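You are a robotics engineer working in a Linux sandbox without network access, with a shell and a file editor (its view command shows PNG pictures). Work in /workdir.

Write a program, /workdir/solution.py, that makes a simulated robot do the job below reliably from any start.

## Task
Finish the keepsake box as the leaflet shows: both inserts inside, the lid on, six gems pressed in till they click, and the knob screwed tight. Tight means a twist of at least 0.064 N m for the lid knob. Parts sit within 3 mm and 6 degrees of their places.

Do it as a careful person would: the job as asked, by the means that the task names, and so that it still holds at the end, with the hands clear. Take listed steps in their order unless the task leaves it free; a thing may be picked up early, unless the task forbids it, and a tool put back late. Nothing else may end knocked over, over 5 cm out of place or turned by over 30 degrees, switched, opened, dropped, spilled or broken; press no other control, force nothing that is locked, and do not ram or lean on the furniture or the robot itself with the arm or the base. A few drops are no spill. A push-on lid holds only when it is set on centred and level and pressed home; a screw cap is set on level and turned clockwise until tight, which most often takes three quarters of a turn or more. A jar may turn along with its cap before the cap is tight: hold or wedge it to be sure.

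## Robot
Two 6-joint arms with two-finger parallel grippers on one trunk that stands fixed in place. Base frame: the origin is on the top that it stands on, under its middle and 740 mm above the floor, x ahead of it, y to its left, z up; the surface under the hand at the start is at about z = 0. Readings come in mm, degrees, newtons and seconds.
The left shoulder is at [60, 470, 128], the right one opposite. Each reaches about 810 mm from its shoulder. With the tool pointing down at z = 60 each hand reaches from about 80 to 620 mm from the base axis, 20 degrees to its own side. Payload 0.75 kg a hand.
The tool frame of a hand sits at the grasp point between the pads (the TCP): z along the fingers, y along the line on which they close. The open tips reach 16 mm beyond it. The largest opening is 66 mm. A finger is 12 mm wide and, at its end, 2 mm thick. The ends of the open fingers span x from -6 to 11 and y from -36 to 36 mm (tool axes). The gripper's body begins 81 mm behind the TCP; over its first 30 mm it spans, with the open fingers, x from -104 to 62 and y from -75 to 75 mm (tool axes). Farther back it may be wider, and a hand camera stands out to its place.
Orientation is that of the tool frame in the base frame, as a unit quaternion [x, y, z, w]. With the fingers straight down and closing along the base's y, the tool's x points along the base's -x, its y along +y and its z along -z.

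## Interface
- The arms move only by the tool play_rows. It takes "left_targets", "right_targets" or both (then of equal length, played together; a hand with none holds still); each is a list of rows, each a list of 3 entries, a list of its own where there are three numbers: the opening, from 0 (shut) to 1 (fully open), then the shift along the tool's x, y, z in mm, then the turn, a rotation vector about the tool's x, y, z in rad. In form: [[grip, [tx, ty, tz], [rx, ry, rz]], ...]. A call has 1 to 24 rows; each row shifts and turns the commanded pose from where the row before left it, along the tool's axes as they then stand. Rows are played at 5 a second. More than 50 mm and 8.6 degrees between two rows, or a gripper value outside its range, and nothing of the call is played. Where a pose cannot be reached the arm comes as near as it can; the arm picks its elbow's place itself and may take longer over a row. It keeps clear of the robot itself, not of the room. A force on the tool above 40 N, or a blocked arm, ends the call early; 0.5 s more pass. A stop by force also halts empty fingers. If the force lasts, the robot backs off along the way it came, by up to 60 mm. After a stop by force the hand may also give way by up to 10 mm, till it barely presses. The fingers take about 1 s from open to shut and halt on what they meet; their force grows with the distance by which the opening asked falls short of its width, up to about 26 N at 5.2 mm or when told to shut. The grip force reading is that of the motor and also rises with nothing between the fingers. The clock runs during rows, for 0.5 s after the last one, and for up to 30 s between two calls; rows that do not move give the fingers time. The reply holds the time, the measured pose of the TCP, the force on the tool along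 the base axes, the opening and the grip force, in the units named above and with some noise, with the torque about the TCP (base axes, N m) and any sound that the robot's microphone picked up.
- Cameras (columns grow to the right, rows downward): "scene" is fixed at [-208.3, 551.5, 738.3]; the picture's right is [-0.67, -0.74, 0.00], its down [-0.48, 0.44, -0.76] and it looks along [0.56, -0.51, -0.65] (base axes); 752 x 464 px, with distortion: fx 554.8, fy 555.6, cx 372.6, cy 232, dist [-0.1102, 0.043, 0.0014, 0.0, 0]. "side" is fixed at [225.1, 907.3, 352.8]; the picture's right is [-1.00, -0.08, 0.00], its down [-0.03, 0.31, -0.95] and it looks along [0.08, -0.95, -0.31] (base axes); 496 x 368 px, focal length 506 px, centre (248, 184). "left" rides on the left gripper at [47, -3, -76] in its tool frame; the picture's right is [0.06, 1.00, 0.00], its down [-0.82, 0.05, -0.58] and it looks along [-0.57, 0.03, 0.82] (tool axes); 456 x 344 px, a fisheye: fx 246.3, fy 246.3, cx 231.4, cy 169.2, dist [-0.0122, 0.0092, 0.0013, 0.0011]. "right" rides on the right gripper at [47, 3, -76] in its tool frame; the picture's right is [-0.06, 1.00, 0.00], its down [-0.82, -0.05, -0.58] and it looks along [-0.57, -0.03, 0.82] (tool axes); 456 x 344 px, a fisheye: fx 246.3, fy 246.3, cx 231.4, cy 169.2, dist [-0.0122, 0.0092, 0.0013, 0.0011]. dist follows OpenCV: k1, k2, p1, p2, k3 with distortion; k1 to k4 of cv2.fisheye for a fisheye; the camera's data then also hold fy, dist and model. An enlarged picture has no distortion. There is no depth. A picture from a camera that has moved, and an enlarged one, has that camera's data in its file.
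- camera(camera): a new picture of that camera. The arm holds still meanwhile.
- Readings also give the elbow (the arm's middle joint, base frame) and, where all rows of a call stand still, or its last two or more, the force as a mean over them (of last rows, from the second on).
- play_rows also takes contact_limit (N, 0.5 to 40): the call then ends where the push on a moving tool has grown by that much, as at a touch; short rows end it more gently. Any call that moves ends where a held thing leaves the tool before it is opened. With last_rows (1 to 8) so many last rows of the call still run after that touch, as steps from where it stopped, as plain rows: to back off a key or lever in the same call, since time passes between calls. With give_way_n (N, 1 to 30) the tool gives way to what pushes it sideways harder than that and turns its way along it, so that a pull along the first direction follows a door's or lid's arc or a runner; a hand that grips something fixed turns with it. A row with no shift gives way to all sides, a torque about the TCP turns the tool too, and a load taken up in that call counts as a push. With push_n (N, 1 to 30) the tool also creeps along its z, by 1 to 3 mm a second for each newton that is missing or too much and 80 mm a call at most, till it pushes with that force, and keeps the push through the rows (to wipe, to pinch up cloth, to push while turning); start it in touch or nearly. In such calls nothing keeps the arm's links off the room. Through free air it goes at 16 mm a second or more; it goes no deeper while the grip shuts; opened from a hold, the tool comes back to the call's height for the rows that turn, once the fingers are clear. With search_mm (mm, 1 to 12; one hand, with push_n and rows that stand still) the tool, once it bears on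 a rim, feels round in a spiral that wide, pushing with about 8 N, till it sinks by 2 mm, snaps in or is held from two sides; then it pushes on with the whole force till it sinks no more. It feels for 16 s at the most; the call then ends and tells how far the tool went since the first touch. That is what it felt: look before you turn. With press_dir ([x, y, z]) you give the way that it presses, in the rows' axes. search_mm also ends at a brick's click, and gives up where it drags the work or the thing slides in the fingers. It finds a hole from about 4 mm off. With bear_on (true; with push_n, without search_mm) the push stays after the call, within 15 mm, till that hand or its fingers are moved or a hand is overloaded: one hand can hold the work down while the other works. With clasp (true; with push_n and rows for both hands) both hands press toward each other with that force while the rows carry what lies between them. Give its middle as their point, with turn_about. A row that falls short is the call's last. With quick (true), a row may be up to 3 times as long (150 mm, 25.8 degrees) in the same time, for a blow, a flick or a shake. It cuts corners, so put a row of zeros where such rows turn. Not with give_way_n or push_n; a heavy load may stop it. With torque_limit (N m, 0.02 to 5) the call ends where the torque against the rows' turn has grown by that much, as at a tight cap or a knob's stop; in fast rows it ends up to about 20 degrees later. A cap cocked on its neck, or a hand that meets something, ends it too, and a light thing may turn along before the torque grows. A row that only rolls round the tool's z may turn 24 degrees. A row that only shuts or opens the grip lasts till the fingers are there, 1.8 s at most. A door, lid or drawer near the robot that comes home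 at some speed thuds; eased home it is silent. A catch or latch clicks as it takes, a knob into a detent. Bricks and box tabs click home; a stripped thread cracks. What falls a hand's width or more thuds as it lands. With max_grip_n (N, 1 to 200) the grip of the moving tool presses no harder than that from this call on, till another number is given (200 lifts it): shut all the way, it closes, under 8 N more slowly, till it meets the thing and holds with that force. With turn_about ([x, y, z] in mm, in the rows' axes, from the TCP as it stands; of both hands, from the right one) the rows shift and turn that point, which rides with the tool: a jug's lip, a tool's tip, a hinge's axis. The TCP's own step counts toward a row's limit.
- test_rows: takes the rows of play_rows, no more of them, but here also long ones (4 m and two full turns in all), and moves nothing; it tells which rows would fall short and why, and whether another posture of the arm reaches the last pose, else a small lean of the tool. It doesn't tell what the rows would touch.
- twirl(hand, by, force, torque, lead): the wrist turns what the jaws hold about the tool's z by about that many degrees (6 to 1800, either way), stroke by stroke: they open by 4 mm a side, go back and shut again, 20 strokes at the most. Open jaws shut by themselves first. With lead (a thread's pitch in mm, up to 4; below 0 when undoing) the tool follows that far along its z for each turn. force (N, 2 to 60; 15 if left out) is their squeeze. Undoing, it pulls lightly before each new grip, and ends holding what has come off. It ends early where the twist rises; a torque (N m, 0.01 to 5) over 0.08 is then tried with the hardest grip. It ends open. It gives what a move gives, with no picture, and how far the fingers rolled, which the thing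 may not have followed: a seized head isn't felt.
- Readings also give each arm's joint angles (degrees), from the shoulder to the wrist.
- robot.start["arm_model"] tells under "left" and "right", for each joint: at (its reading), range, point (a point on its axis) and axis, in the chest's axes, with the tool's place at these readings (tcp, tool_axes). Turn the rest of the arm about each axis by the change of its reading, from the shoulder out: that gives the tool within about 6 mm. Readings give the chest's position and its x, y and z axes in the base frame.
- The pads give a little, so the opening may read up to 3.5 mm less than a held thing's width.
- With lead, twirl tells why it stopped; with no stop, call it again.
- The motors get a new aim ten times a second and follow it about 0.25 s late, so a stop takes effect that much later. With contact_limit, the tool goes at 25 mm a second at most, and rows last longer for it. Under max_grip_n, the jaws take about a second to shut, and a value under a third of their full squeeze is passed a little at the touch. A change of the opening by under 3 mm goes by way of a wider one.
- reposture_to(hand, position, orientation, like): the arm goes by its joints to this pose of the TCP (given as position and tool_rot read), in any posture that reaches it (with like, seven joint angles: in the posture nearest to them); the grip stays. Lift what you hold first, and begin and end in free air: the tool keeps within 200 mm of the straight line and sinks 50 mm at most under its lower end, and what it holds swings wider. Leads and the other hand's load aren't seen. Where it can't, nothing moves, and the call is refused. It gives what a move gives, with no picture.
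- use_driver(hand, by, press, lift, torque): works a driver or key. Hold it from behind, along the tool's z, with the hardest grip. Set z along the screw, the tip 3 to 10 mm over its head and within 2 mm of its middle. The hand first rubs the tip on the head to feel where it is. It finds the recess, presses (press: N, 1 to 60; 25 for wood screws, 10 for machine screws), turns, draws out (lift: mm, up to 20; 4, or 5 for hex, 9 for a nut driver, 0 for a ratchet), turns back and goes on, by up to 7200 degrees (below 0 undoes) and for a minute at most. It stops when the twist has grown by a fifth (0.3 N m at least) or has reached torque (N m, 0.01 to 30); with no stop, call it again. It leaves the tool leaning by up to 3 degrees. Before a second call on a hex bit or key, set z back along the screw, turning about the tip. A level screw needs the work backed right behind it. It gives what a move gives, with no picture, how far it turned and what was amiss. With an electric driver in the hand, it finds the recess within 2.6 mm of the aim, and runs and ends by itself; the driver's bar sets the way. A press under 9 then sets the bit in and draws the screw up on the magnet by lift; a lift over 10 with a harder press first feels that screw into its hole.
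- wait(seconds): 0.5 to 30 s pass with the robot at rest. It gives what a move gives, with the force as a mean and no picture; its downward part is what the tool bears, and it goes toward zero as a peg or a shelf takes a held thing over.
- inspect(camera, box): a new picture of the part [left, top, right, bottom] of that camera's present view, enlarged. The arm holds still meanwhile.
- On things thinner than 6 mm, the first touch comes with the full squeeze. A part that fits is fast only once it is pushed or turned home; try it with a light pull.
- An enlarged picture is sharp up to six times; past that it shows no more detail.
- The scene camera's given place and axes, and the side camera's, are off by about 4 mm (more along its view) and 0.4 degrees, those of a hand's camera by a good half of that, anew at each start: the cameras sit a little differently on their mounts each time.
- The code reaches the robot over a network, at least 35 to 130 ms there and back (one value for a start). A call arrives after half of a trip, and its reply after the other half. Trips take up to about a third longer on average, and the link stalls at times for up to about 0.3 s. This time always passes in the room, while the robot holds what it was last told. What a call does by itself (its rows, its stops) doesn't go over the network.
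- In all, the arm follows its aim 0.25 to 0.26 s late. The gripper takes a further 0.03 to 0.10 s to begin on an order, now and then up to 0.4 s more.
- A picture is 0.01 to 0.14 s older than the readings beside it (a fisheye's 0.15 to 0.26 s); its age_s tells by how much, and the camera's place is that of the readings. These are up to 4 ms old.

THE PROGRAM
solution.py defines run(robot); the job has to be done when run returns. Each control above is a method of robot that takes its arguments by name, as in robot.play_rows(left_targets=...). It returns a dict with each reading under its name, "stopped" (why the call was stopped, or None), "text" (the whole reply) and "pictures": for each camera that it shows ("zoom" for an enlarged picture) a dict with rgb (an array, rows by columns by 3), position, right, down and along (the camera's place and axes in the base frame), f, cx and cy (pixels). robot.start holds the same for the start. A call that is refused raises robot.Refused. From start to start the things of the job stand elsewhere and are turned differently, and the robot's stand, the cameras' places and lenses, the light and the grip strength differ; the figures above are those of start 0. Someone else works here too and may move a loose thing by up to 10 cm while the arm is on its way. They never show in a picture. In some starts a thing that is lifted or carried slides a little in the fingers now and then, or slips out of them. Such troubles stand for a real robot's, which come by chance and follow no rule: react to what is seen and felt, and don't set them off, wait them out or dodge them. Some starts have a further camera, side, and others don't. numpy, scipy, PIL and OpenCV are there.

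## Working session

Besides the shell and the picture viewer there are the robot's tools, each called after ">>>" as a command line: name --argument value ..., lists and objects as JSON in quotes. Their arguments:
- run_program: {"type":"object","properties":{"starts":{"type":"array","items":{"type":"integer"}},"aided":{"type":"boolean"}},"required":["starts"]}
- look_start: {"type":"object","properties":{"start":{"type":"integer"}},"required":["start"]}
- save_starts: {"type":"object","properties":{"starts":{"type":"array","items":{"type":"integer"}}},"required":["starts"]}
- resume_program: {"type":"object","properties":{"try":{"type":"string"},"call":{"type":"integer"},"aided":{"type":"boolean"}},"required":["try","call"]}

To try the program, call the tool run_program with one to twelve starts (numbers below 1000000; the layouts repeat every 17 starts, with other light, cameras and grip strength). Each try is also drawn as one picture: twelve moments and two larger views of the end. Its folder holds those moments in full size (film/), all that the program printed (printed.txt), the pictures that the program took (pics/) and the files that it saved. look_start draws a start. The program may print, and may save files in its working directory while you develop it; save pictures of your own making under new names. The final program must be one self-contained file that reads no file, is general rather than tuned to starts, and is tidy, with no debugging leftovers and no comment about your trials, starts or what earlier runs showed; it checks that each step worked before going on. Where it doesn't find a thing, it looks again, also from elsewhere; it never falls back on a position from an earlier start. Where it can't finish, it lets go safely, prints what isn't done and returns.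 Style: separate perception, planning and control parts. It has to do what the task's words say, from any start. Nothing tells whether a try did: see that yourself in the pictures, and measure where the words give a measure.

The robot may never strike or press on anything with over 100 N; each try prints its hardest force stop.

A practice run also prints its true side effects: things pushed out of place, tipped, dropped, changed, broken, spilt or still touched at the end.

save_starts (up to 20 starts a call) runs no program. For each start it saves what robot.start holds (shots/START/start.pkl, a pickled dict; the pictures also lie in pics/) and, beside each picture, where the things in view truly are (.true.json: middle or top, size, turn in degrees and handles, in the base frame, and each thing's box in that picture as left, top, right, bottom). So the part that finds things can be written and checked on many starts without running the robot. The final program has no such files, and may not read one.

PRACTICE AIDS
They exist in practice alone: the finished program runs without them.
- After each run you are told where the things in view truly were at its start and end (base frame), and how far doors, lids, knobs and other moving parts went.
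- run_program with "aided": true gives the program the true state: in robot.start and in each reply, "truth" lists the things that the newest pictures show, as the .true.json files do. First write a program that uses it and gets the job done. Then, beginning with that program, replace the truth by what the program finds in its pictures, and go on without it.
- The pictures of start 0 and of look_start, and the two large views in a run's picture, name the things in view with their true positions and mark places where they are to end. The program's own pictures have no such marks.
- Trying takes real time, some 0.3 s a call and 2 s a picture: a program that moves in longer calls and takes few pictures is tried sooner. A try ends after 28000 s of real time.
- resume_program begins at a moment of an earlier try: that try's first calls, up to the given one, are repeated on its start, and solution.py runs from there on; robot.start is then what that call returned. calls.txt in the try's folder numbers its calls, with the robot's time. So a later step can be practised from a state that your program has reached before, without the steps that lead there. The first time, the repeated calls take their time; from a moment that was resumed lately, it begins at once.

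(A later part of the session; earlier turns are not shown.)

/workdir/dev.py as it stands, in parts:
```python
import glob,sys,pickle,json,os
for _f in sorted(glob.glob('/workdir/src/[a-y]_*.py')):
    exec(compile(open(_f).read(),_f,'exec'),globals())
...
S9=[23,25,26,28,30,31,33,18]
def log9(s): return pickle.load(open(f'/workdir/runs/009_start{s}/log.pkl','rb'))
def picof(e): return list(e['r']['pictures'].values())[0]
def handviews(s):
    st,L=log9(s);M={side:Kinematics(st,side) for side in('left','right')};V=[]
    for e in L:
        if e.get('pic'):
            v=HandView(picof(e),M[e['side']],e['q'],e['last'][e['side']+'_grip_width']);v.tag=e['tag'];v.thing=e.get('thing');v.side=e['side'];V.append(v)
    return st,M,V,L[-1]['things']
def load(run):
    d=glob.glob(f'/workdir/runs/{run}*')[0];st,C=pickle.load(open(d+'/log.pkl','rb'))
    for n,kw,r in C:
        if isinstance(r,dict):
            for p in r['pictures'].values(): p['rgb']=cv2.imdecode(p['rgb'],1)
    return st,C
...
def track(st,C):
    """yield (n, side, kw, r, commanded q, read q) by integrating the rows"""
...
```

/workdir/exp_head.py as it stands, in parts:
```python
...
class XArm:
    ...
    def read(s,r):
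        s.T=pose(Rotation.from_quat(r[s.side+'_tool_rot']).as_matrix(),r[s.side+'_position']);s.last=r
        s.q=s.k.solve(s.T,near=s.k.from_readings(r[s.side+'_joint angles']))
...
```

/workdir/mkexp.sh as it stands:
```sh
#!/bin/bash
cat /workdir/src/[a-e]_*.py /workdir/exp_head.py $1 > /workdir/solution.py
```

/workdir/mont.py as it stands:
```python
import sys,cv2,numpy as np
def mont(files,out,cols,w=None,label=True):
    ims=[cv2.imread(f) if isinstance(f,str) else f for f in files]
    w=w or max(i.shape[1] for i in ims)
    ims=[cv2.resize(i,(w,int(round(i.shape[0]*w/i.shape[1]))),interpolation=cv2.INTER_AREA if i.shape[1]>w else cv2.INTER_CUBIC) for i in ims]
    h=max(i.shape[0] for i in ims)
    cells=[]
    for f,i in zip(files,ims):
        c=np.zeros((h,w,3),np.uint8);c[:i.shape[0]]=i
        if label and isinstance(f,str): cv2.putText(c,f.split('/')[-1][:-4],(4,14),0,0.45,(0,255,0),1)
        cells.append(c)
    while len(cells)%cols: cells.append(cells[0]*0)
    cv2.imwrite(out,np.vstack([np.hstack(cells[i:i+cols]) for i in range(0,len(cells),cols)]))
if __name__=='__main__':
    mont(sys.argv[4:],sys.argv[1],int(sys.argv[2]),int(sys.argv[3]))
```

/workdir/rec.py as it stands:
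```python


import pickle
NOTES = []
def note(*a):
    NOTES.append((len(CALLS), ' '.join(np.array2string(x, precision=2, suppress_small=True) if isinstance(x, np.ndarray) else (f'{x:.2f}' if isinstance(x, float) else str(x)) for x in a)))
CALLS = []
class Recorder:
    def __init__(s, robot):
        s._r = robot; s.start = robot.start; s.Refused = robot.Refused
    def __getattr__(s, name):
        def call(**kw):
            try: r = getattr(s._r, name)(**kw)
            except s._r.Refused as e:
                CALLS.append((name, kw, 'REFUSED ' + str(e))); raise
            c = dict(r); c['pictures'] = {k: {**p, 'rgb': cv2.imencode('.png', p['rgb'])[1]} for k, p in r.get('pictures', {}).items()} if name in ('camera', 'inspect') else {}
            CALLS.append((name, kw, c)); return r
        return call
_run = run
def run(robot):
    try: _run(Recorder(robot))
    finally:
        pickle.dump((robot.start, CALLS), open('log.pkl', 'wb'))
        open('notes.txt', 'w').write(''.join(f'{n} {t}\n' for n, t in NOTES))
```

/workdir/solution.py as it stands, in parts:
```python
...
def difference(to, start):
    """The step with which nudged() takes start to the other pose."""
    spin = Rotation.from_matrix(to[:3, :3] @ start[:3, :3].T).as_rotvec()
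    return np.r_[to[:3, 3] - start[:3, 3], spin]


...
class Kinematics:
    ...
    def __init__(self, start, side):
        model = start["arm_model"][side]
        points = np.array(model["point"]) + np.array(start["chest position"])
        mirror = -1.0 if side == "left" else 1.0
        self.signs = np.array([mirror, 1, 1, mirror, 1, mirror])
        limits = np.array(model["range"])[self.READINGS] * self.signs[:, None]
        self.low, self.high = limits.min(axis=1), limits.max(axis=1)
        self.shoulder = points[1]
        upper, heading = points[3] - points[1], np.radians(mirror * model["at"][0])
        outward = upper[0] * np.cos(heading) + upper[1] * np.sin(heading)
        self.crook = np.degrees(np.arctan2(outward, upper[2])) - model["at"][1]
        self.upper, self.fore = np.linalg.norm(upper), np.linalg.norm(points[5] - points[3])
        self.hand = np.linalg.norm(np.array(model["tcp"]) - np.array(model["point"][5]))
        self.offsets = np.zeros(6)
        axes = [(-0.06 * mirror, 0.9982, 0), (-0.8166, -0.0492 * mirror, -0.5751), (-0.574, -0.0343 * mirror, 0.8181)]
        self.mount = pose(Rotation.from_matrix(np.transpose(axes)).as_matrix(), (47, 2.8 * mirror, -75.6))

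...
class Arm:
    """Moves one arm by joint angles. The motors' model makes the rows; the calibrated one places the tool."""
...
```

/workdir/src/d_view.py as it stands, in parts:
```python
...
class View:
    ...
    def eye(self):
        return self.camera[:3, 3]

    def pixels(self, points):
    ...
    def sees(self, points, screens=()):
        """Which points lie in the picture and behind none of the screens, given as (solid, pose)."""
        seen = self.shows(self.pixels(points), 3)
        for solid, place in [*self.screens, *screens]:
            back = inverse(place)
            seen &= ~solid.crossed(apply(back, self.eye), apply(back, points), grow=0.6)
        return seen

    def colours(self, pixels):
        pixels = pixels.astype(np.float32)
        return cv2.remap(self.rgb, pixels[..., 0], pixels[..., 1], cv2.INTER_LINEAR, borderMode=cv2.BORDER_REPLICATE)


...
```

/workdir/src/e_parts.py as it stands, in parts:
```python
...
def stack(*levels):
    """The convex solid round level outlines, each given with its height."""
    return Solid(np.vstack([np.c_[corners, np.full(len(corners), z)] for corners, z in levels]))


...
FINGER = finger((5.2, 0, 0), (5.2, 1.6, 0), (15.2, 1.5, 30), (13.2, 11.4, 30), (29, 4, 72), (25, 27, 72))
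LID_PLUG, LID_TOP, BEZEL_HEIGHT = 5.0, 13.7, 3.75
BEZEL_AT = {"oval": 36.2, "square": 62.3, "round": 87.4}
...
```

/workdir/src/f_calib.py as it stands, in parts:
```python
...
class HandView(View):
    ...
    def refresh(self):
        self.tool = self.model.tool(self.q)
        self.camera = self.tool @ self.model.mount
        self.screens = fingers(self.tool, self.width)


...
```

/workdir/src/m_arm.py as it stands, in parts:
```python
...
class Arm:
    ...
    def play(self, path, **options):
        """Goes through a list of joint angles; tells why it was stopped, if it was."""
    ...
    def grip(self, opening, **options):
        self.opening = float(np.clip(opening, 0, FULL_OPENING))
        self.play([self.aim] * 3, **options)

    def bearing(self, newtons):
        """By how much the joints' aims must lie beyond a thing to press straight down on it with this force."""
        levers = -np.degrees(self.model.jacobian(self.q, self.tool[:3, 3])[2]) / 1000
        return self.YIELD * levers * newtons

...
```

View /workdir/v/a.png

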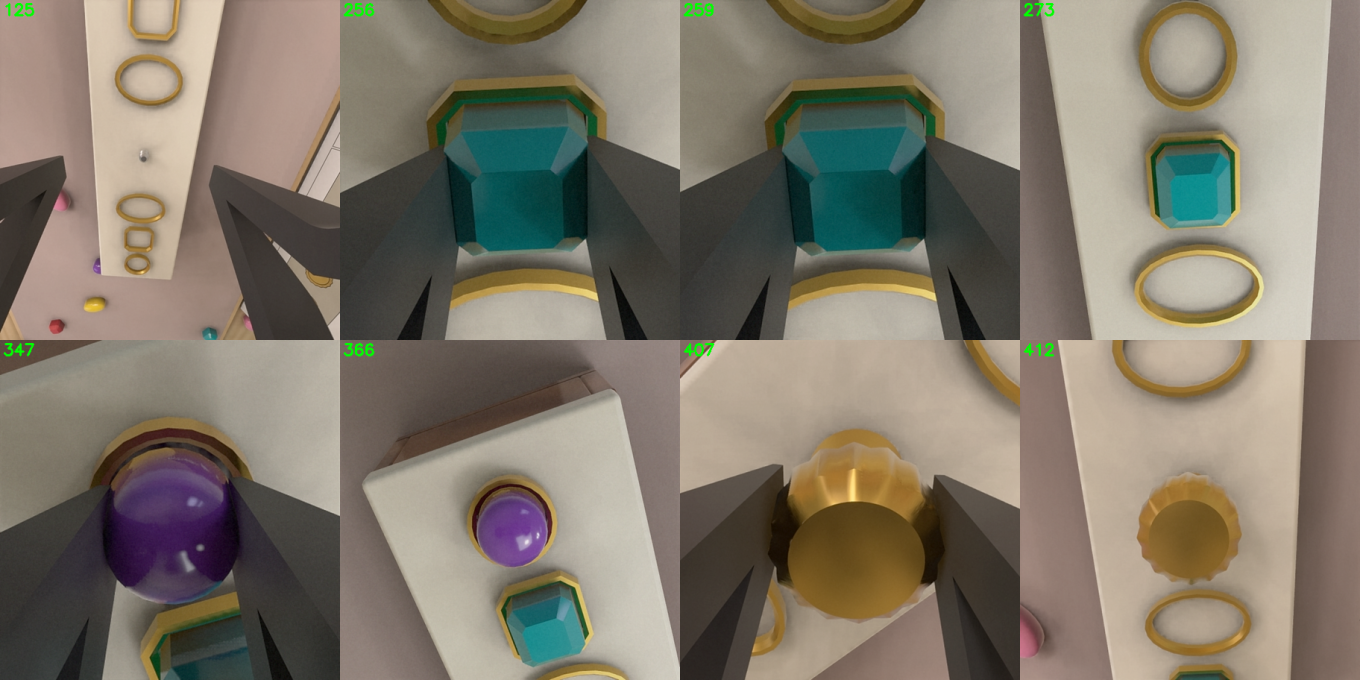

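```bash
cd /workdir
cat > mkres.py <<'EOF'
# mkres.py run extra.py : build for resume_program; gives START (arm_model, lens) merged with robot.start
import sys,pickle,base64,glob,numpy as np
st,C=pickle.load(open(glob.glob(f'/workdir/runs/{sys.argv[1]}*')[0]+'/log.pkl','rb'))
keep={'arm_model':st['arm_model'],'chest position':st['chest position'],'pictures':{k:{a:b for a,b in p.items() if a!='rgb'}|{'shape':p['rgb'].shape} for k,p in st['pictures'].items()}}
src=''.join(open(f).read() for f in sorted(glob.glob('/workdir/src/[a-y]_*.py')))
src+=f'''
import pickle,base64
KEEP=pickle.loads(base64.b64decode({base64.b64encode(pickle.dumps(keep))!r}))
for p in KEEP['pictures'].values(): p['rgb']=np.zeros(p['shape'],np.uint8)
def d6(a,b): d=difference(a,b);d[3:]=np.degrees(d[3:]);return d
def extra(r): return [l[:90] for l in r['text'].split('\\n') if not l.startswith(('left_','right_','chest','time','left joints','right joints'))]
'''+open(sys.argv[2]).read()+open('/workdir/rec.py').read().replace("s.start = robot.start;","s.start = {**robot.start, **KEEP};")
open('/workdir/solution.py','w').write(src)
EOF
cat > r1.py <<'EOF'
def run(robot):
    a=Arm(robot,'left');a.opening=0;T0=a.tool
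    def tr():
        r=robot.camera(camera='scene');return [(t['name'][-4:],t['centre'],t['yaw'],t['tilt']) for t in r['truth'] if t['name'] in('lid knob','keepsake box')]
    note(tr(),robot.camera(camera='scene')['truth'][-1].keys())
    for k in range(9):
        a.note(robot.twirl(hand='left',by=180,force=12,lead=1.0));note(d6(a.tool,T0),np.array(a.reply['left_moment']),extra(a.reply),tr())
EOF
python3 mkres.py 012 r1.py
```

```text
(no output)
```

>>> resume_program --try "012_start0" --call 407 --aided true

```text
start 0: the program ran to its end; ended at 983 s after 20 calls; force stops 0; side effects: none; picture: runs/013_start0/film.png
truly, at the start (base frame, mm): ring insert middle [264.0, 269.0, 20.0], turned -128.0 degrees; earring insert middle [213.0, -136.0, 19.0], turned 92.0 degrees; keepsake box lid middle [393.0, 331.0, 20.0], turned 109.0 degrees; oval gem middle [527.0, -204.0, 6.0], turned -135.0 degrees; oval gem middle [295.0, -22.0, 14.0], turned 38.0 degrees; square gem middle [210.0, -290.0, 14.0], turned -93.0 degrees; square gem middle [474.0, -224.0, 14.0], turned -24.0 degrees; round gem middle [229.0, 3.0, 14.0], turned -153.0 degrees; round gem middle [330.0, -104.0, 14.0], turned -132.0 degrees; lid knob middle [334.0, -393.0, 14.0], turned -29.0 degrees; yellow oval gem middle [320.0, -173.0, 14.0], turned -70.0 degrees; keepsake box middle [370.0, 37.0, 28.0], turned -90.0 degrees; red square gem middle [265.0, -228.0, 14.0], turned -70.0 degrees; keepsake box project board middle [350.0, 37.0, 4.0], turned -90.0 degrees; keepsake box leaflet middle [600.0, 37.0, 133.0], turned -90.0 degrees
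truly, at the end (base frame, mm): ring insert middle [374.0, 84.0, 26.0], turned -90.0 degrees; earring insert middle [373.0, -18.0, 25.0], turned -90.0 degrees; keepsake box lid middle [374.0, 32.0, 54.0], turned 90.0 degrees; oval gem middle [295.0, -21.0, 14.0], turned 38.0 degrees; square gem middle [374.0, -30.0, 64.0], turned -89.0 degrees; square gem middle [474.0, -224.0, 14.0], turned -24.0 degrees; round gem middle [229.0, 3.0, 14.0], turned -153.0 degrees; round gem middle [374.0, -55.0, 64.0], turned -120.0 degrees; lid knob middle [374.0, 32.0, 74.0], turned -141.0 degrees; keepsake box middle [373.0, 33.0, 28.0], turned -90.0 degrees; keepsake box project board middle [350.0, 37.0, 4.0], turned -90.0 degrees; keepsake box leaflet middle [600.0, 37.0, 133.0], turned -90.0 degrees; yellow oval gem middle [320.0, -173.0, 14.0], turned -70.0 degrees; red square gem middle [265.0, -228.0, 14.0], turned -70.0 degrees
```

```bash
cd /workdir; cat runs/013*/notes.txt | sed 's/  */ /g'
```

```text
2 [('knob', [369.0, 38.0, 74.0], -29.0, 0), (' box', [369.0, 38.0, 28.0], -90.0, 0)] dict_keys(['name', 'centre', 'size', 'yaw', 'tilt', 'foot_top_z'])
4 [ 2. -3.6 -0.5 3.22 -7.61 176.79] [-0.27 0.01 0.01] ['fingers rolled: 114.0', 'strokes: 5', 'stopped: the arm has no room for the strokes'] [('knob', [373.0, 33.0, 74.0], -140.0, 0), (' box', [373.0, 33.0, 28.0], -90.0, 0)]
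6 [ 2.2 -3.8 -0.1 2.52 -7.89 176.65] [-0.25 0.05 0.01] ['fingers rolled: 3.0', 'strokes: 3', 'stopped: the arm has no room for the strokes'] [('knob', [374.0, 32.0, 74.0], -141.0, 0), (' box', [373.0, 33.0, 28.0], -90.0, 0)]
8 [ -1.5 -6.8 39.5 1.69 -8.88 176.22] [-0.03 -0.11 0.09] ['stopped: the force on the tool changed by as much as was asked; the commanded pose is now ', 'fingers rolled: 1.0', 'strokes: 1'] [('knob', [374.0, 32.0, 74.0], -141.0, 0), (' box', [373.0, 33.0, 28.0], -90.0, 0)]
10 [ -1.1 -7.8 40.5 1.27 -8.5 176.13] [0.11 0.05 0. ] ['fingers rolled: 0.0', 'strokes: 0', 'stopped: the jaws are shut, and hold nothing'] [('knob', [374.0, 32.0, 74.0], -141.0, 0), (' box', [373.0, 33.0, 28.0], -90.0, 0)]
12 [ -1.1 -7.8 40.5 1.27 -8.5 176.13] [0.09 0.05 0.04] ['fingers rolled: 0.0', 'strokes: 0', 'stopped: the jaws are shut, and hold nothing'] [('knob', [374.0, 32.0, 74.0], -141.0, 0), (' box', [373.0, 33.0, 28.0], -90.0, 0)]
14 [ -1.2 -7.7 40.4 1.27 -8.5 176.13] [ 0.09 0.03 -0.05] ['fingers rolled: 0.0', 'strokes: 0', 'stopped: the jaws are shut, and hold nothing'] [('knob', [374.0, 32.0, 74.0], -141.0, 0), (' box', [373.0, 33.0, 28.0], -90.0, 0)]
16 [ -1.2 -7.7 40.4 1.27 -8.5 176.13] [ 0.09 0.06 -0.01] ['fingers rolled: 0.0', 'strokes: 0', 'stopped: the jaws are shut, and hold nothing'] [('knob', [374.0, 32.0, 74.0], -141.0, 0), (' box', [373.0, 33.0, 28.0], -90.0, 0)]
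18 [ -1.2 -7.8 40.4 1.27 -8.5 176.13] [ 0.06 0.07 -0.03] ['fingers rolled: 0.0', 'strokes: 0', 'stopped: the jaws are shut, and hold nothing'] [('knob', [374.0, 32.0, 74.0], -141.0, 0), (' box', [373.0, 33.0, 28.0], -90.0, 0)]
20 [ -1.2 -7.8 40.4 1.27 -8.5 176.13] [ 0.09 0.04 -0.04] ['fingers rolled: 0.0', 'strokes: 0', 'stopped: the jaws are shut, and hold nothing'] [('knob', [374.0, 32.0, 74.0], -141.0, 0), (' box', [373.0, 33.0, 28.0], -90.0, 0)]
```

```bash
cd /workdir; cat > r2.py <<'EOF'
def run(robot):
    a=Arm(robot,'left');a.opening=0;T0=a.tool;R=np.eye(6)[5]
    a.aim=a.q+AIM
    def tr():
        r=robot.camera(camera='scene');return ' '.join('%s %s %d'%(t['name'][-4:],[int(x) for x in t['centre']],t['yaw']) for t in r['truth'] if t['name'] in('lid knob','keepsake box'))
    def roll(by,step,**kw):
        n=int(np.ceil(abs(by)/step));return a.play([a.aim+R*by*min(k/n,1) for k in range(1,n+3)],**kw)
    note(a.q,tr())
    for stroke in range(4):
        if stroke:
            a.grip(32);roll(-160-a.aim[5],22);a.grip(0);note('regrip',a.width)
        while a.aim[5]<150:
            st=roll(min(40,160-a.aim[5]),10)
            note('%.0f'%a.q[5],'lag %.2f'%(a.aim-a.q)[5],d6(a.tool,T0)[:3],'Mz',a.reply['left_moment'][2],'Fz',a.reply['left_wrist_force'][2],extra(a.reply),tr())
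            if abs(a.reply['left_moment'][2])>0.25 or 'heard' in a.reply: return
EOF
python3 - <<'EOF'
from dev import *
st,C=load('012')
for n,s,kw,r,c,q in track(st,C):
    if n in(403,405,406): print(n,c-q,q)
    if n==406: open('r2.py','a').write('AIM=np.array(%s)\n'%(c-q).round(3).tolist())
EOF
python3 mkres.py 012 r2.py
```

```text
403 [-0.05 -0.56 -0.11 -0.09  0.41 -0.15] [-53.61  37.66  55.85   0.09  85.88  -7.1 ]
405 [ 0.1   0.18 -0.11 -0.29 -0.01  0.06] [-53.88  39.47  55.9    0.29  86.4   -7.38]
406 [ 0.08  0.61  0.06 -0.23  0.39  0.04] [-53.86  40.12  55.77   0.23  85.98  -7.36]
```

>>> resume_program --try "012_start0" --call 407 --aided true

```text
start 0: the program ran to its end; ended at 941 s after 64 calls; force stops 0; side effects: kb knob is still touched; picture: runs/014_start0/film.png
truly, at the start (base frame, mm): ring insert middle [264.0, 269.0, 20.0], turned -128.0 degrees; earring insert middle [213.0, -136.0, 19.0], turned 92.0 degrees; keepsake box lid middle [393.0, 331.0, 20.0], turned 109.0 degrees; oval gem middle [527.0, -204.0, 6.0], turned -135.0 degrees; oval gem middle [295.0, -22.0, 14.0], turned 38.0 degrees; square gem middle [210.0, -290.0, 14.0], turned -93.0 degrees; square gem middle [474.0, -224.0, 14.0], turned -24.0 degrees; round gem middle [229.0, 3.0, 14.0], turned -153.0 degrees; round gem middle [330.0, -104.0, 14.0], turned -132.0 degrees; lid knob middle [334.0, -393.0, 14.0], turned -29.0 degrees; yellow oval gem middle [320.0, -173.0, 14.0], turned -70.0 degrees; keepsake box middle [370.0, 37.0, 28.0], turned -90.0 degrees; red square gem middle [265.0, -228.0, 14.0], turned -70.0 degrees; keepsake box project board middle [350.0, 37.0, 4.0], turned -90.0 degrees; keepsake box leaflet middle [600.0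, 37.0, 133.0], turned -90.0 degrees
truly, at the end (base frame, mm): keepsake box lid middle [370.0, 38.0, 56.0], turned 89.0 degrees; oval gem middle [527.0, -204.0, 6.0], turned -135.0 degrees; oval gem middle [295.0, -21.0, 14.0], turned 38.0 degrees; square gem middle [370.0, -25.0, 65.0], turned -90.0 degrees; square gem middle [474.0, -224.0, 14.0], turned -24.0 degrees; round gem middle [229.0, 3.0, 14.0], turned -153.0 degrees; round gem middle [370.0, -50.0, 65.0], turned -120.0 degrees; lid knob middle [371.0, 37.0, 74.0], turned -26.0 degrees; keepsake box middle [370.0, 38.0, 28.0], turned -90.0 degrees; keepsake box project board middle [350.0, 37.0, 4.0], turned -90.0 degrees; keepsake box leaflet middle [600.0, 37.0, 133.0], turned -90.0 degrees; yellow oval gem middle [320.0, -173.0, 14.0], turned -70.0 degrees; red square gem middle [265.0, -228.0, 14.0], turned -70.0 degrees
```

```bash
cd /workdir; cat runs/014*/notes.txt | sed 's/  */ /g'
```

```text
1 [-53.86 40.08 55.82 0.23 85.96 -7.36] knob [369, 38, 74] -29 box [369, 38, 28] -90
3 32 lag 0.33 [-0.7 -0.7 -0.1] Mz 0.15 Fz 6.80 [] knob [370, 38, 74] -69 box [369, 38, 28] -90
5 72 lag 0.20 [-1. -0.8 -0. ] Mz 0.17 Fz 9.90 [] knob [371, 38, 74] -109 box [370, 38, 28] -90
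7 113 lag 0.13 [-1.2 -0.5 -0.1] Mz 0.11 Fz 2.50 [] knob [371, 37, 74] -149 box [370, 37, 28] -90
9 152 lag 0.22 [-0.6 -0.1 -0.6] Mz 0.10 Fz 1.60 [] knob [372, 36, 74] 171 box [371, 37, 28] -90
12 regrip 22.30
14 -120 lag 0.24 [ 0.4 -0. -4.8] Mz 0.14 Fz 2.80 [] knob [371, 36, 74] 131 box [371, 37, 28] -90
16 -80 lag 0.42 [ 1. -0.7 -4.7] Mz 0.15 Fz 0.00 [] knob [371, 36, 74] 92 box [371, 37, 28] -90
18 -41 lag 0.70 [ 0.3 -0.3 -5. ] Mz 0.10 Fz 1.70 [] knob [371, 37, 74] 52 box [371, 37, 28] -90
20 -1 lag 0.66 [ 0.2 -0.5 -5.3] Mz 0.13 Fz 1.90 [] knob [371, 37, 73] 12 box [371, 37, 28] -90
22 40 lag 0.44 [ 0.1 -0.5 -5.5] Mz 0.13 Fz 0.30 [] knob [371, 37, 73] -28 box [371, 37, 28] -90
24 79 lag 0.57 [ 0.4 -0.3 -5.1] Mz 0.15 Fz 0.40 [] knob [372, 37, 74] -68 box [371, 37, 28] -90
26 120 lag 0.44 [ 0.5 -0.4 -5.1] Mz 0.15 Fz -0.70 [] knob [372, 37, 74] -108 box [371, 37, 28] -90
28 159 lag 0.71 [ 0.4 -0.3 -5.3] Mz 0.13 Fz 1.50 [] knob [372, 37, 74] -147 box [371, 37, 28] -90
31 regrip 22.10
33 -121 lag 0.56 [ 0.9 0.1 -5.8] Mz 0.14 Fz 0.10 [] knob [371, 37, 73] 173 box [371, 37, 28] -90
35 -80 lag 0.46 [ 1. -0.1 -5.7] Mz 0.16 Fz 0.50 [] knob [372, 37, 73] 133 box [371, 37, 28] -90
37 -40 lag 0.49 [ 1. -0.3 -5.8] Mz 0.09 Fz -0.10 [] knob [371, 37, 73] 94 box [371, 37, 28] -90
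39 -0 lag 0.42 [ 0.8 -0.3 -5.9] Mz 0.14 Fz 1.00 [] knob [371, 37, 73] 54 box [371, 37, 28] -90
41 39 lag 0.52 [ 0.4 0.3 -5.9] Mz 0.10 Fz -0.20 [] knob [371, 37, 73] 14 box [371, 37, 28] -90
43 80 lag 0.46 [ 0.8 0.3 -5.7] Mz 0.16 Fz 1.20 [] knob [372, 37, 73] -26 box [371, 37, 28] -90
45 119 lag 0.59 [ 0.9 0.1 -5.6] Mz 0.16 Fz 0.70 [] knob [372, 37, 74] -66 box [371, 37, 28] -90
47 160 lag 0.32 [ 0.6 -0.1 -5.7] Mz 0.11 Fz 0.60 [] knob [372, 37, 74] -106 box [371, 37, 28] -90
50 regrip 22.30
52 -120 lag 0.33 [ 0.2 0.6 -7.1] Mz 0.19 Fz 1.30 [] knob [371, 37, 73] -145 box [371, 37, 28] -90
54 -81 lag 0.60 [ 0.4 0.2 -7.3] Mz 0.14 Fz 4.90 [] knob [371, 37, 72] 175 box [371, 37, 28] -90
56 -41 lag 0.53 [ 0.1 0.8 -7.2] Mz 0.16 Fz -0.10 [] knob [371, 37, 73] 134 box [371, 37, 28] -90
58 -0 lag 0.34 [ 0. 0.8 -7.3] Mz 0.14 Fz -0.40 [] knob [371, 38, 73] 94 box [370, 37, 28] -90
60 40 lag 0.28 [ 0.3 1. -7.3] Mz 0.13 Fz -0.40 [] knob [371, 38, 73] 54 box [370, 37, 28] -90
62 80 lag 0.49 [-0.1 1. -7.4] Mz 0.13 Fz -0.40 [] knob [371, 38, 73] 14 box [370, 38, 28] -90
64 119 lag 0.60 [ 0.3 0.5 -7.3] Mz 0.26 Fz -0.30 [] knob [371, 37, 74] -26 box [370, 38, 28] -90
```

```bash
cd /workdir; tail -4 runs/014*/calls.txt; cat > r3.py <<'EOF'
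def run(robot):
    a=Arm(robot,'left');a.opening=0;T0=a.tool;R=np.eye(6)[5]
    def tr():
        r=robot.camera(camera='scene');return ' '.join('%s %s %d'%(t['name'][-4:],[int(x) for x in t['centre']],t['yaw']) for t in r['truth'] if t['name'] in('lid knob','keepsake box','keepsake box lid'))
    def roll(by,step,**kw):
        n=int(np.ceil(abs(by)/step));return a.play([a.aim+R*by*min(k/n,1) for k in range(1,n+3)],**kw)
    to=a.aim+a.bearing(14);a.play([a.aim+(to-a.aim)*k/3 for k in(1,2,3,3,3)])
    note(a.q,tr())
    for k in range(26):
        st=roll(4 if k else 10,2)
        note('%.1f'%a.q[5],'lag %.2f'%(a.aim-a.q)[5],d6(a.tool,T0)[:3],'Mz',a.reply['left_moment'][2],'Fz',a.reply['left_wrist_force'][2],extra(a.reply),tr())
        if a.aim[5]>168: return
EOF
python3 mkres.py 012 r3.py
```

```text
468 938.8 s play_rows
469 938.9 s camera
470 940.7 s play_rows
471 940.8 s camera
```

>>> resume_program --try "014_start0" --call 468 --aided true

```text
start 0: the program ran to its end; ended at 972 s after 44 calls; force stops 0; side effects: kb lid is still touched; kb knob is still touched; picture: runs/015_start0/film.png
truly, at the start (base frame, mm): ring insert middle [264.0, 269.0, 20.0], turned -128.0 degrees; earring insert middle [213.0, -136.0, 19.0], turned 92.0 degrees; keepsake box lid middle [393.0, 331.0, 20.0], turned 109.0 degrees; oval gem middle [527.0, -204.0, 6.0], turned -135.0 degrees; oval gem middle [295.0, -22.0, 14.0], turned 38.0 degrees; square gem middle [210.0, -290.0, 14.0], turned -93.0 degrees; square gem middle [474.0, -224.0, 14.0], turned -24.0 degrees; round gem middle [229.0, 3.0, 14.0], turned -153.0 degrees; round gem middle [330.0, -104.0, 14.0], turned -132.0 degrees; lid knob middle [334.0, -393.0, 14.0],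 turned -29.0 degrees; yellow oval gem middle [320.0, -173.0, 14.0], turned -70.0 degrees; keepsake box middle [370.0, 37.0, 28.0], turned -90.0 degrees; red square gem middle [265.0, -228.0, 14.0], turned -70.0 degrees; keepsake box project board middle [350.0, 37.0, 4.0], turned -90.0 degrees; keepsake box leaflet middle [600.0, 37.0, 133.0], turned -90.0 degrees
truly, at the end (base frame, mm): keepsake box lid middle [370.0, 38.0, 53.0], turned 89.0 degrees; oval gem middle [527.0, -204.0, 6.0], turned -135.0 degrees; oval gem middle [295.0, -20.0, 14.0], turned 38.0 degrees; square gem middle [368.0, -24.0, 63.0], turned -91.0 degrees; square gem middle [474.0, -224.0, 14.0], turned -24.0 degrees; round gem middle [229.0, 3.0, 14.0], turned -153.0 degrees; round gem middle [367.0, -49.0, 63.0], turned -121.0 degrees; lid knob middle [370.0, 38.0, 71.0], turned -31.0 degrees; keepsake box middle [370.0, 38.0, 28.0], turned -91.0 degrees; keepsake box project board middle [350.0, 37.0, 4.0], turned -90.0 degrees; keepsake box leaflet middle [600.0, 37.0, 133.0], turned -90.0 degrees; yellow oval gem middle [320.0, -173.0, 14.0], turned -70.0 degrees; red square gem middle [265.0, -228.0, 14.0], turned -70.0 degrees
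```

```bash
cd /workdir; cat runs/015*/notes.txt | sed 's/  */ /g'
```

```text
2 [-53.9 41.2 55.66 0.36 86.23 79.76] lid [370, 38, 53] 90 knob [370, 38, 71] 13 box [370, 38, 28] -90
4 89.4 lag 0.10 [-0.5 -0.3 -2.4] Mz 0.15 Fz 15.80 [] lid [370, 38, 53] 90 knob [370, 38, 71] 3 box [370, 38, 28] -90
6 93.8 lag -0.26 [-0.5 -0.3 -2.4] Mz 0.18 Fz 8.80 [] lid [370, 38, 53] 90 knob [370, 38, 71] -1 box [370, 38, 28] -90
8 97.6 lag -0.08 [-0.5 -0.3 -2.5] Mz 0.17 Fz 10.30 [] lid [370, 38, 53] 90 knob [370, 38, 71] -5 box [370, 38, 28] -90
10 101.3 lag 0.20 [-0.5 -0.3 -2.6] Mz 0.14 Fz 14.30 [] lid [370, 38, 53] 90 knob [370, 38, 71] -9 box [370, 38, 28] -90
12 105.4 lag 0.09 [-0.5 -0.3 -2.7] Mz 0.19 Fz 13.80 [] lid [370, 38, 53] 90 knob [370, 38, 71] -13 box [370, 38, 28] -90
14 109.5 lag 0.04 [-0.5 -0.3 -2.7] Mz 0.18 Fz 9.70 [] lid [370, 38, 53] 90 knob [370, 38, 71] -17 box [370, 38, 28] -90
16 113.5 lag 0.01 [-0.6 -0.5 -2.9] Mz 0.24 Fz 7.70 [] lid [370, 38, 53] 89 knob [370, 38, 71] -21 box [370, 38, 28] -90
18 117.5 lag 0.07 [-0.5 -0.5 -3. ] Mz 0.25 Fz 14.70 [] lid [370, 38, 53] 89 knob [370, 38, 71] -25 box [370, 38, 28] -90
20 121.4 lag 0.10 [-0.5 -0.5 -3. ] Mz 0.23 Fz 14.60 [] lid [370, 38, 53] 89 knob [370, 38, 71] -29 box [370, 38, 28] -90
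22 124.8 lag 0.75 [-0.6 -0.4 -3.3] Mz 0.51 Fz 13.60 [] lid [370, 38, 53] 89 knob [370, 38, 71] -30 box [370, 38, 28] -90
24 128.9 lag 0.60 [-0.6 -0.2 -3.8] Mz 0.49 Fz 10.30 [] lid [370, 38, 53] 89 knob [370, 38, 71] -30 box [370, 38, 28] -91
26 133.2 lag 0.37 [-0.6 -0.2 -4.2] Mz 0.41 Fz 10.30 [] lid [370, 38, 53] 89 knob [370, 38, 71] -30 box [370, 38, 28] -91
28 137.1 lag 0.47 [-0.7 0.1 -4.3] Mz 0.44 Fz 9.80 [] lid [370, 38, 53] 89 knob [370, 38, 71] -30 box [370, 38, 28] -91
30 141.2 lag 0.29 [-0.6 0.2 -4.8] Mz 0.39 Fz 11.60 [] lid [370, 38, 53] 89 knob [370, 38, 71] -30 box [370, 38, 28] -91
32 144.8 lag 0.76 [-0.6 -0.2 -5. ] Mz 0.54 Fz 9.10 [] lid [370, 38, 53] 89 knob [370, 38, 71] -30 box [370, 38, 28] -91
34 148.8 lag 0.72 [-0.7 -0.2 -5.3] Mz 0.52 Fz 8.00 [] lid [370, 38, 53] 89 knob [370, 38, 71] -30 box [370, 38, 28] -91
36 152.9 lag 0.61 [-0.6 0. -5.7] Mz 0.52 Fz 8.00 [] lid [370, 38, 53] 89 knob [370, 38, 71] -31 box [370, 38, 28] -91
38 157.2 lag 0.36 [-0.5 0.1 -6.1] Mz 0.47 Fz 7.30 [] lid [370, 38, 53] 89 knob [370, 38, 71] -31 box [370, 38, 28] -91
40 161.2 lag 0.34 [-0.6 0. -6.5] Mz 0.48 Fz 9.30 [] lid [370, 38, 53] 89 knob [370, 38, 71] -31 box [370, 38, 28] -91
42 164.9 lag 0.62 [-0.8 0.2 -6.8] Mz 0.38 Fz 10.50 [] lid [370, 38, 53] 89 knob [370, 38, 71] -31 box [370, 38, 28] -91
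44 169.0 lag 0.49 [-0.3 0.1 -7.1] Mz 0.49 Fz 7.50 [] lid [370, 38, 53] 89 knob [370, 38, 71] -31 box [370, 38, 28] -91
```

```bash
cd /workdir
sed -i 's/LID_PLUG, LID_TOP, BEZEL_HEIGHT = 5.0, 13.7, 3.75/LID_PLUG, LID_TOP, BEZEL_HEIGHT = 6.0, 14.7, 3.75/' src/e_parts.py
cat > t27.py <<'EOF'
from dev import *
cal=pickle.load(open('v/cal9.pkl','rb'));ims=[]
xs,ys=np.arange(800,0,-2.5),np.arange(640,-640,-2.5)
G=np.stack(np.meshgrid(xs,ys,indexing='ij'),-1).reshape(-1,2)
for s in (23,25,28,33):
  st,M,V,things=handviews(s)
  for k,m in M.items(): m.offsets,m.mount=cal[s][k]
  S=[]
  for v in V:
    if v.tag!='survey': continue
    v.refresh();P=np.c_[G,np.full(len(G),12.)];ok=v.sees(P).reshape(len(xs),-1)
    c=v.colours(v.pixels(P).reshape(len(xs),-1,2));c[~ok]=np.nan;S.append(c)
  ims.append(np.nan_to_num(np.nanmedian(S,0))[:,:,::-1].astype(np.uint8))
  if s in(23,28): ims.append(cv2.resize([v for v in V if v.tag=='survey'][1 if s==23 else 5].rgb[:,:,::-1].astype(np.uint8),(512,320)))
mont(ims,'v/a.png',2,640)
EOF
rm v/a.png; python3 -W ignore t27.py
```

```text
(no output)
```

View /workdir/v/a.png

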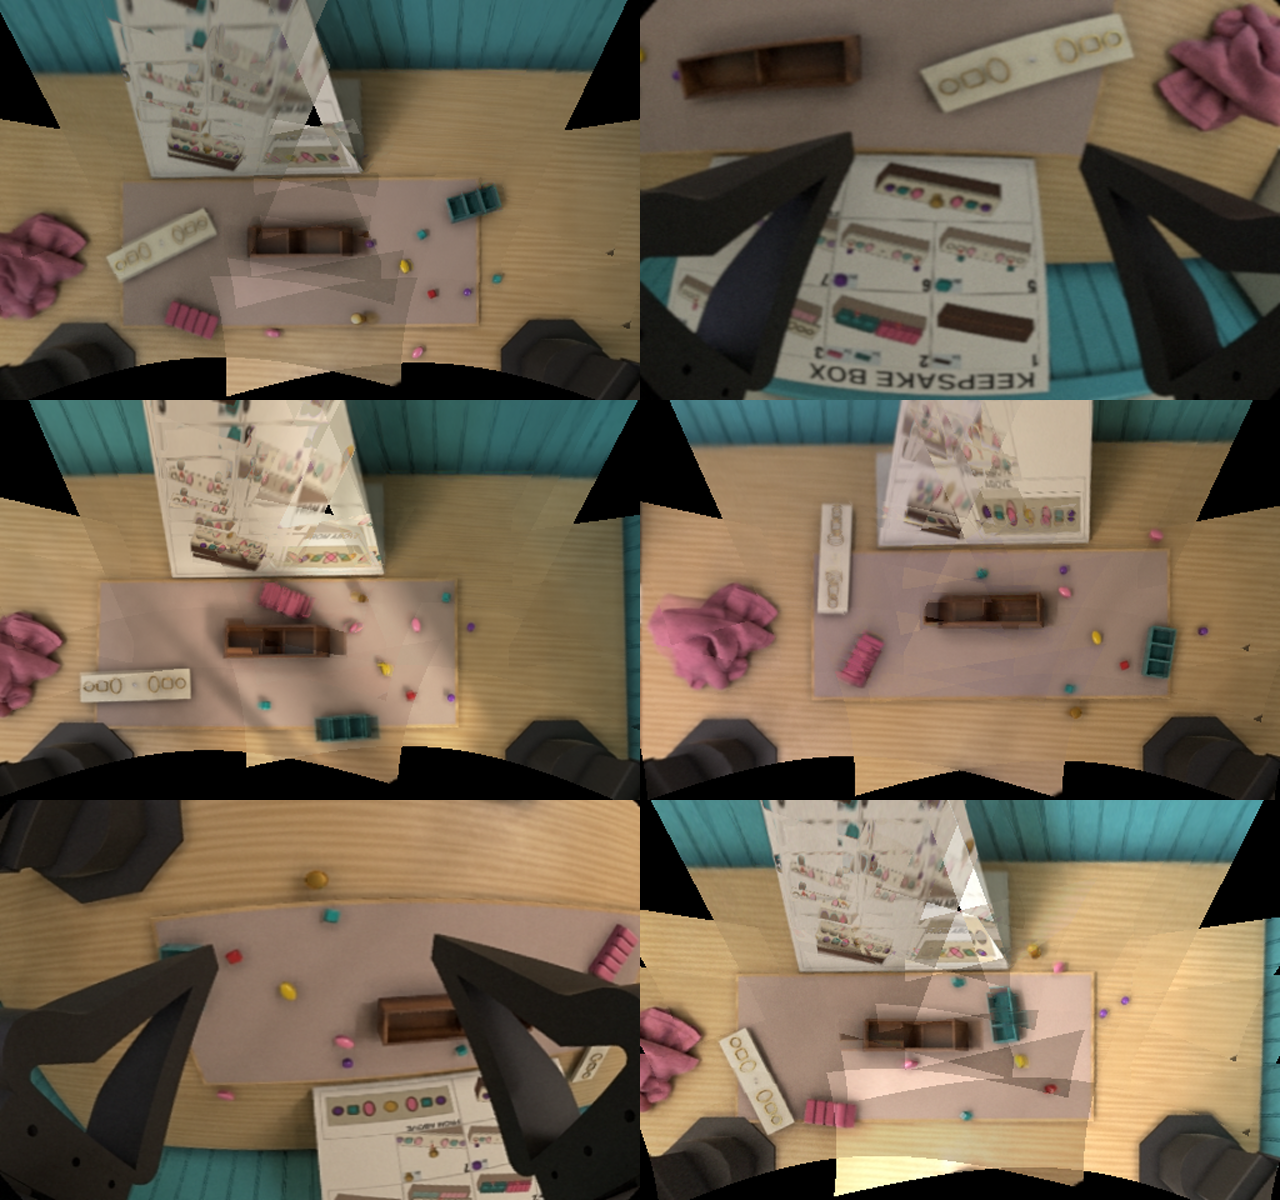

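```bash
cd /workdir; cat > t28.py <<'EOF'
from dev import *
ims=[];up={}
for s in S9:
  st,M,V,things=handviews(s)
  for v in V:
    if v.tag=='part' and 'gem' in v.thing['name']:
        t=v.thing;im=np.ascontiguousarray(v.rgb[:,:,::-1].astype(np.uint8));cv2.putText(im,f"{s} {t['name'][:6]} {t['tilt']}",(5,30),0,1.1,(0,255,0),2)
        if t['tilt']>5: ims.append(im)
        elif s in(25,33) and (t['name'],s) not in up: up[t['name'],s]=im
mont(ims+list(up.values()),'v/a.png',6,220);print(len(ims))
EOF
rm v/a.png; python3 t28.py; grep -n "part" e4.py
```

```text
16
32:                A.goto(down(p,y),still=2);A.zoom(corners(t),'part',35,thing=t)
```

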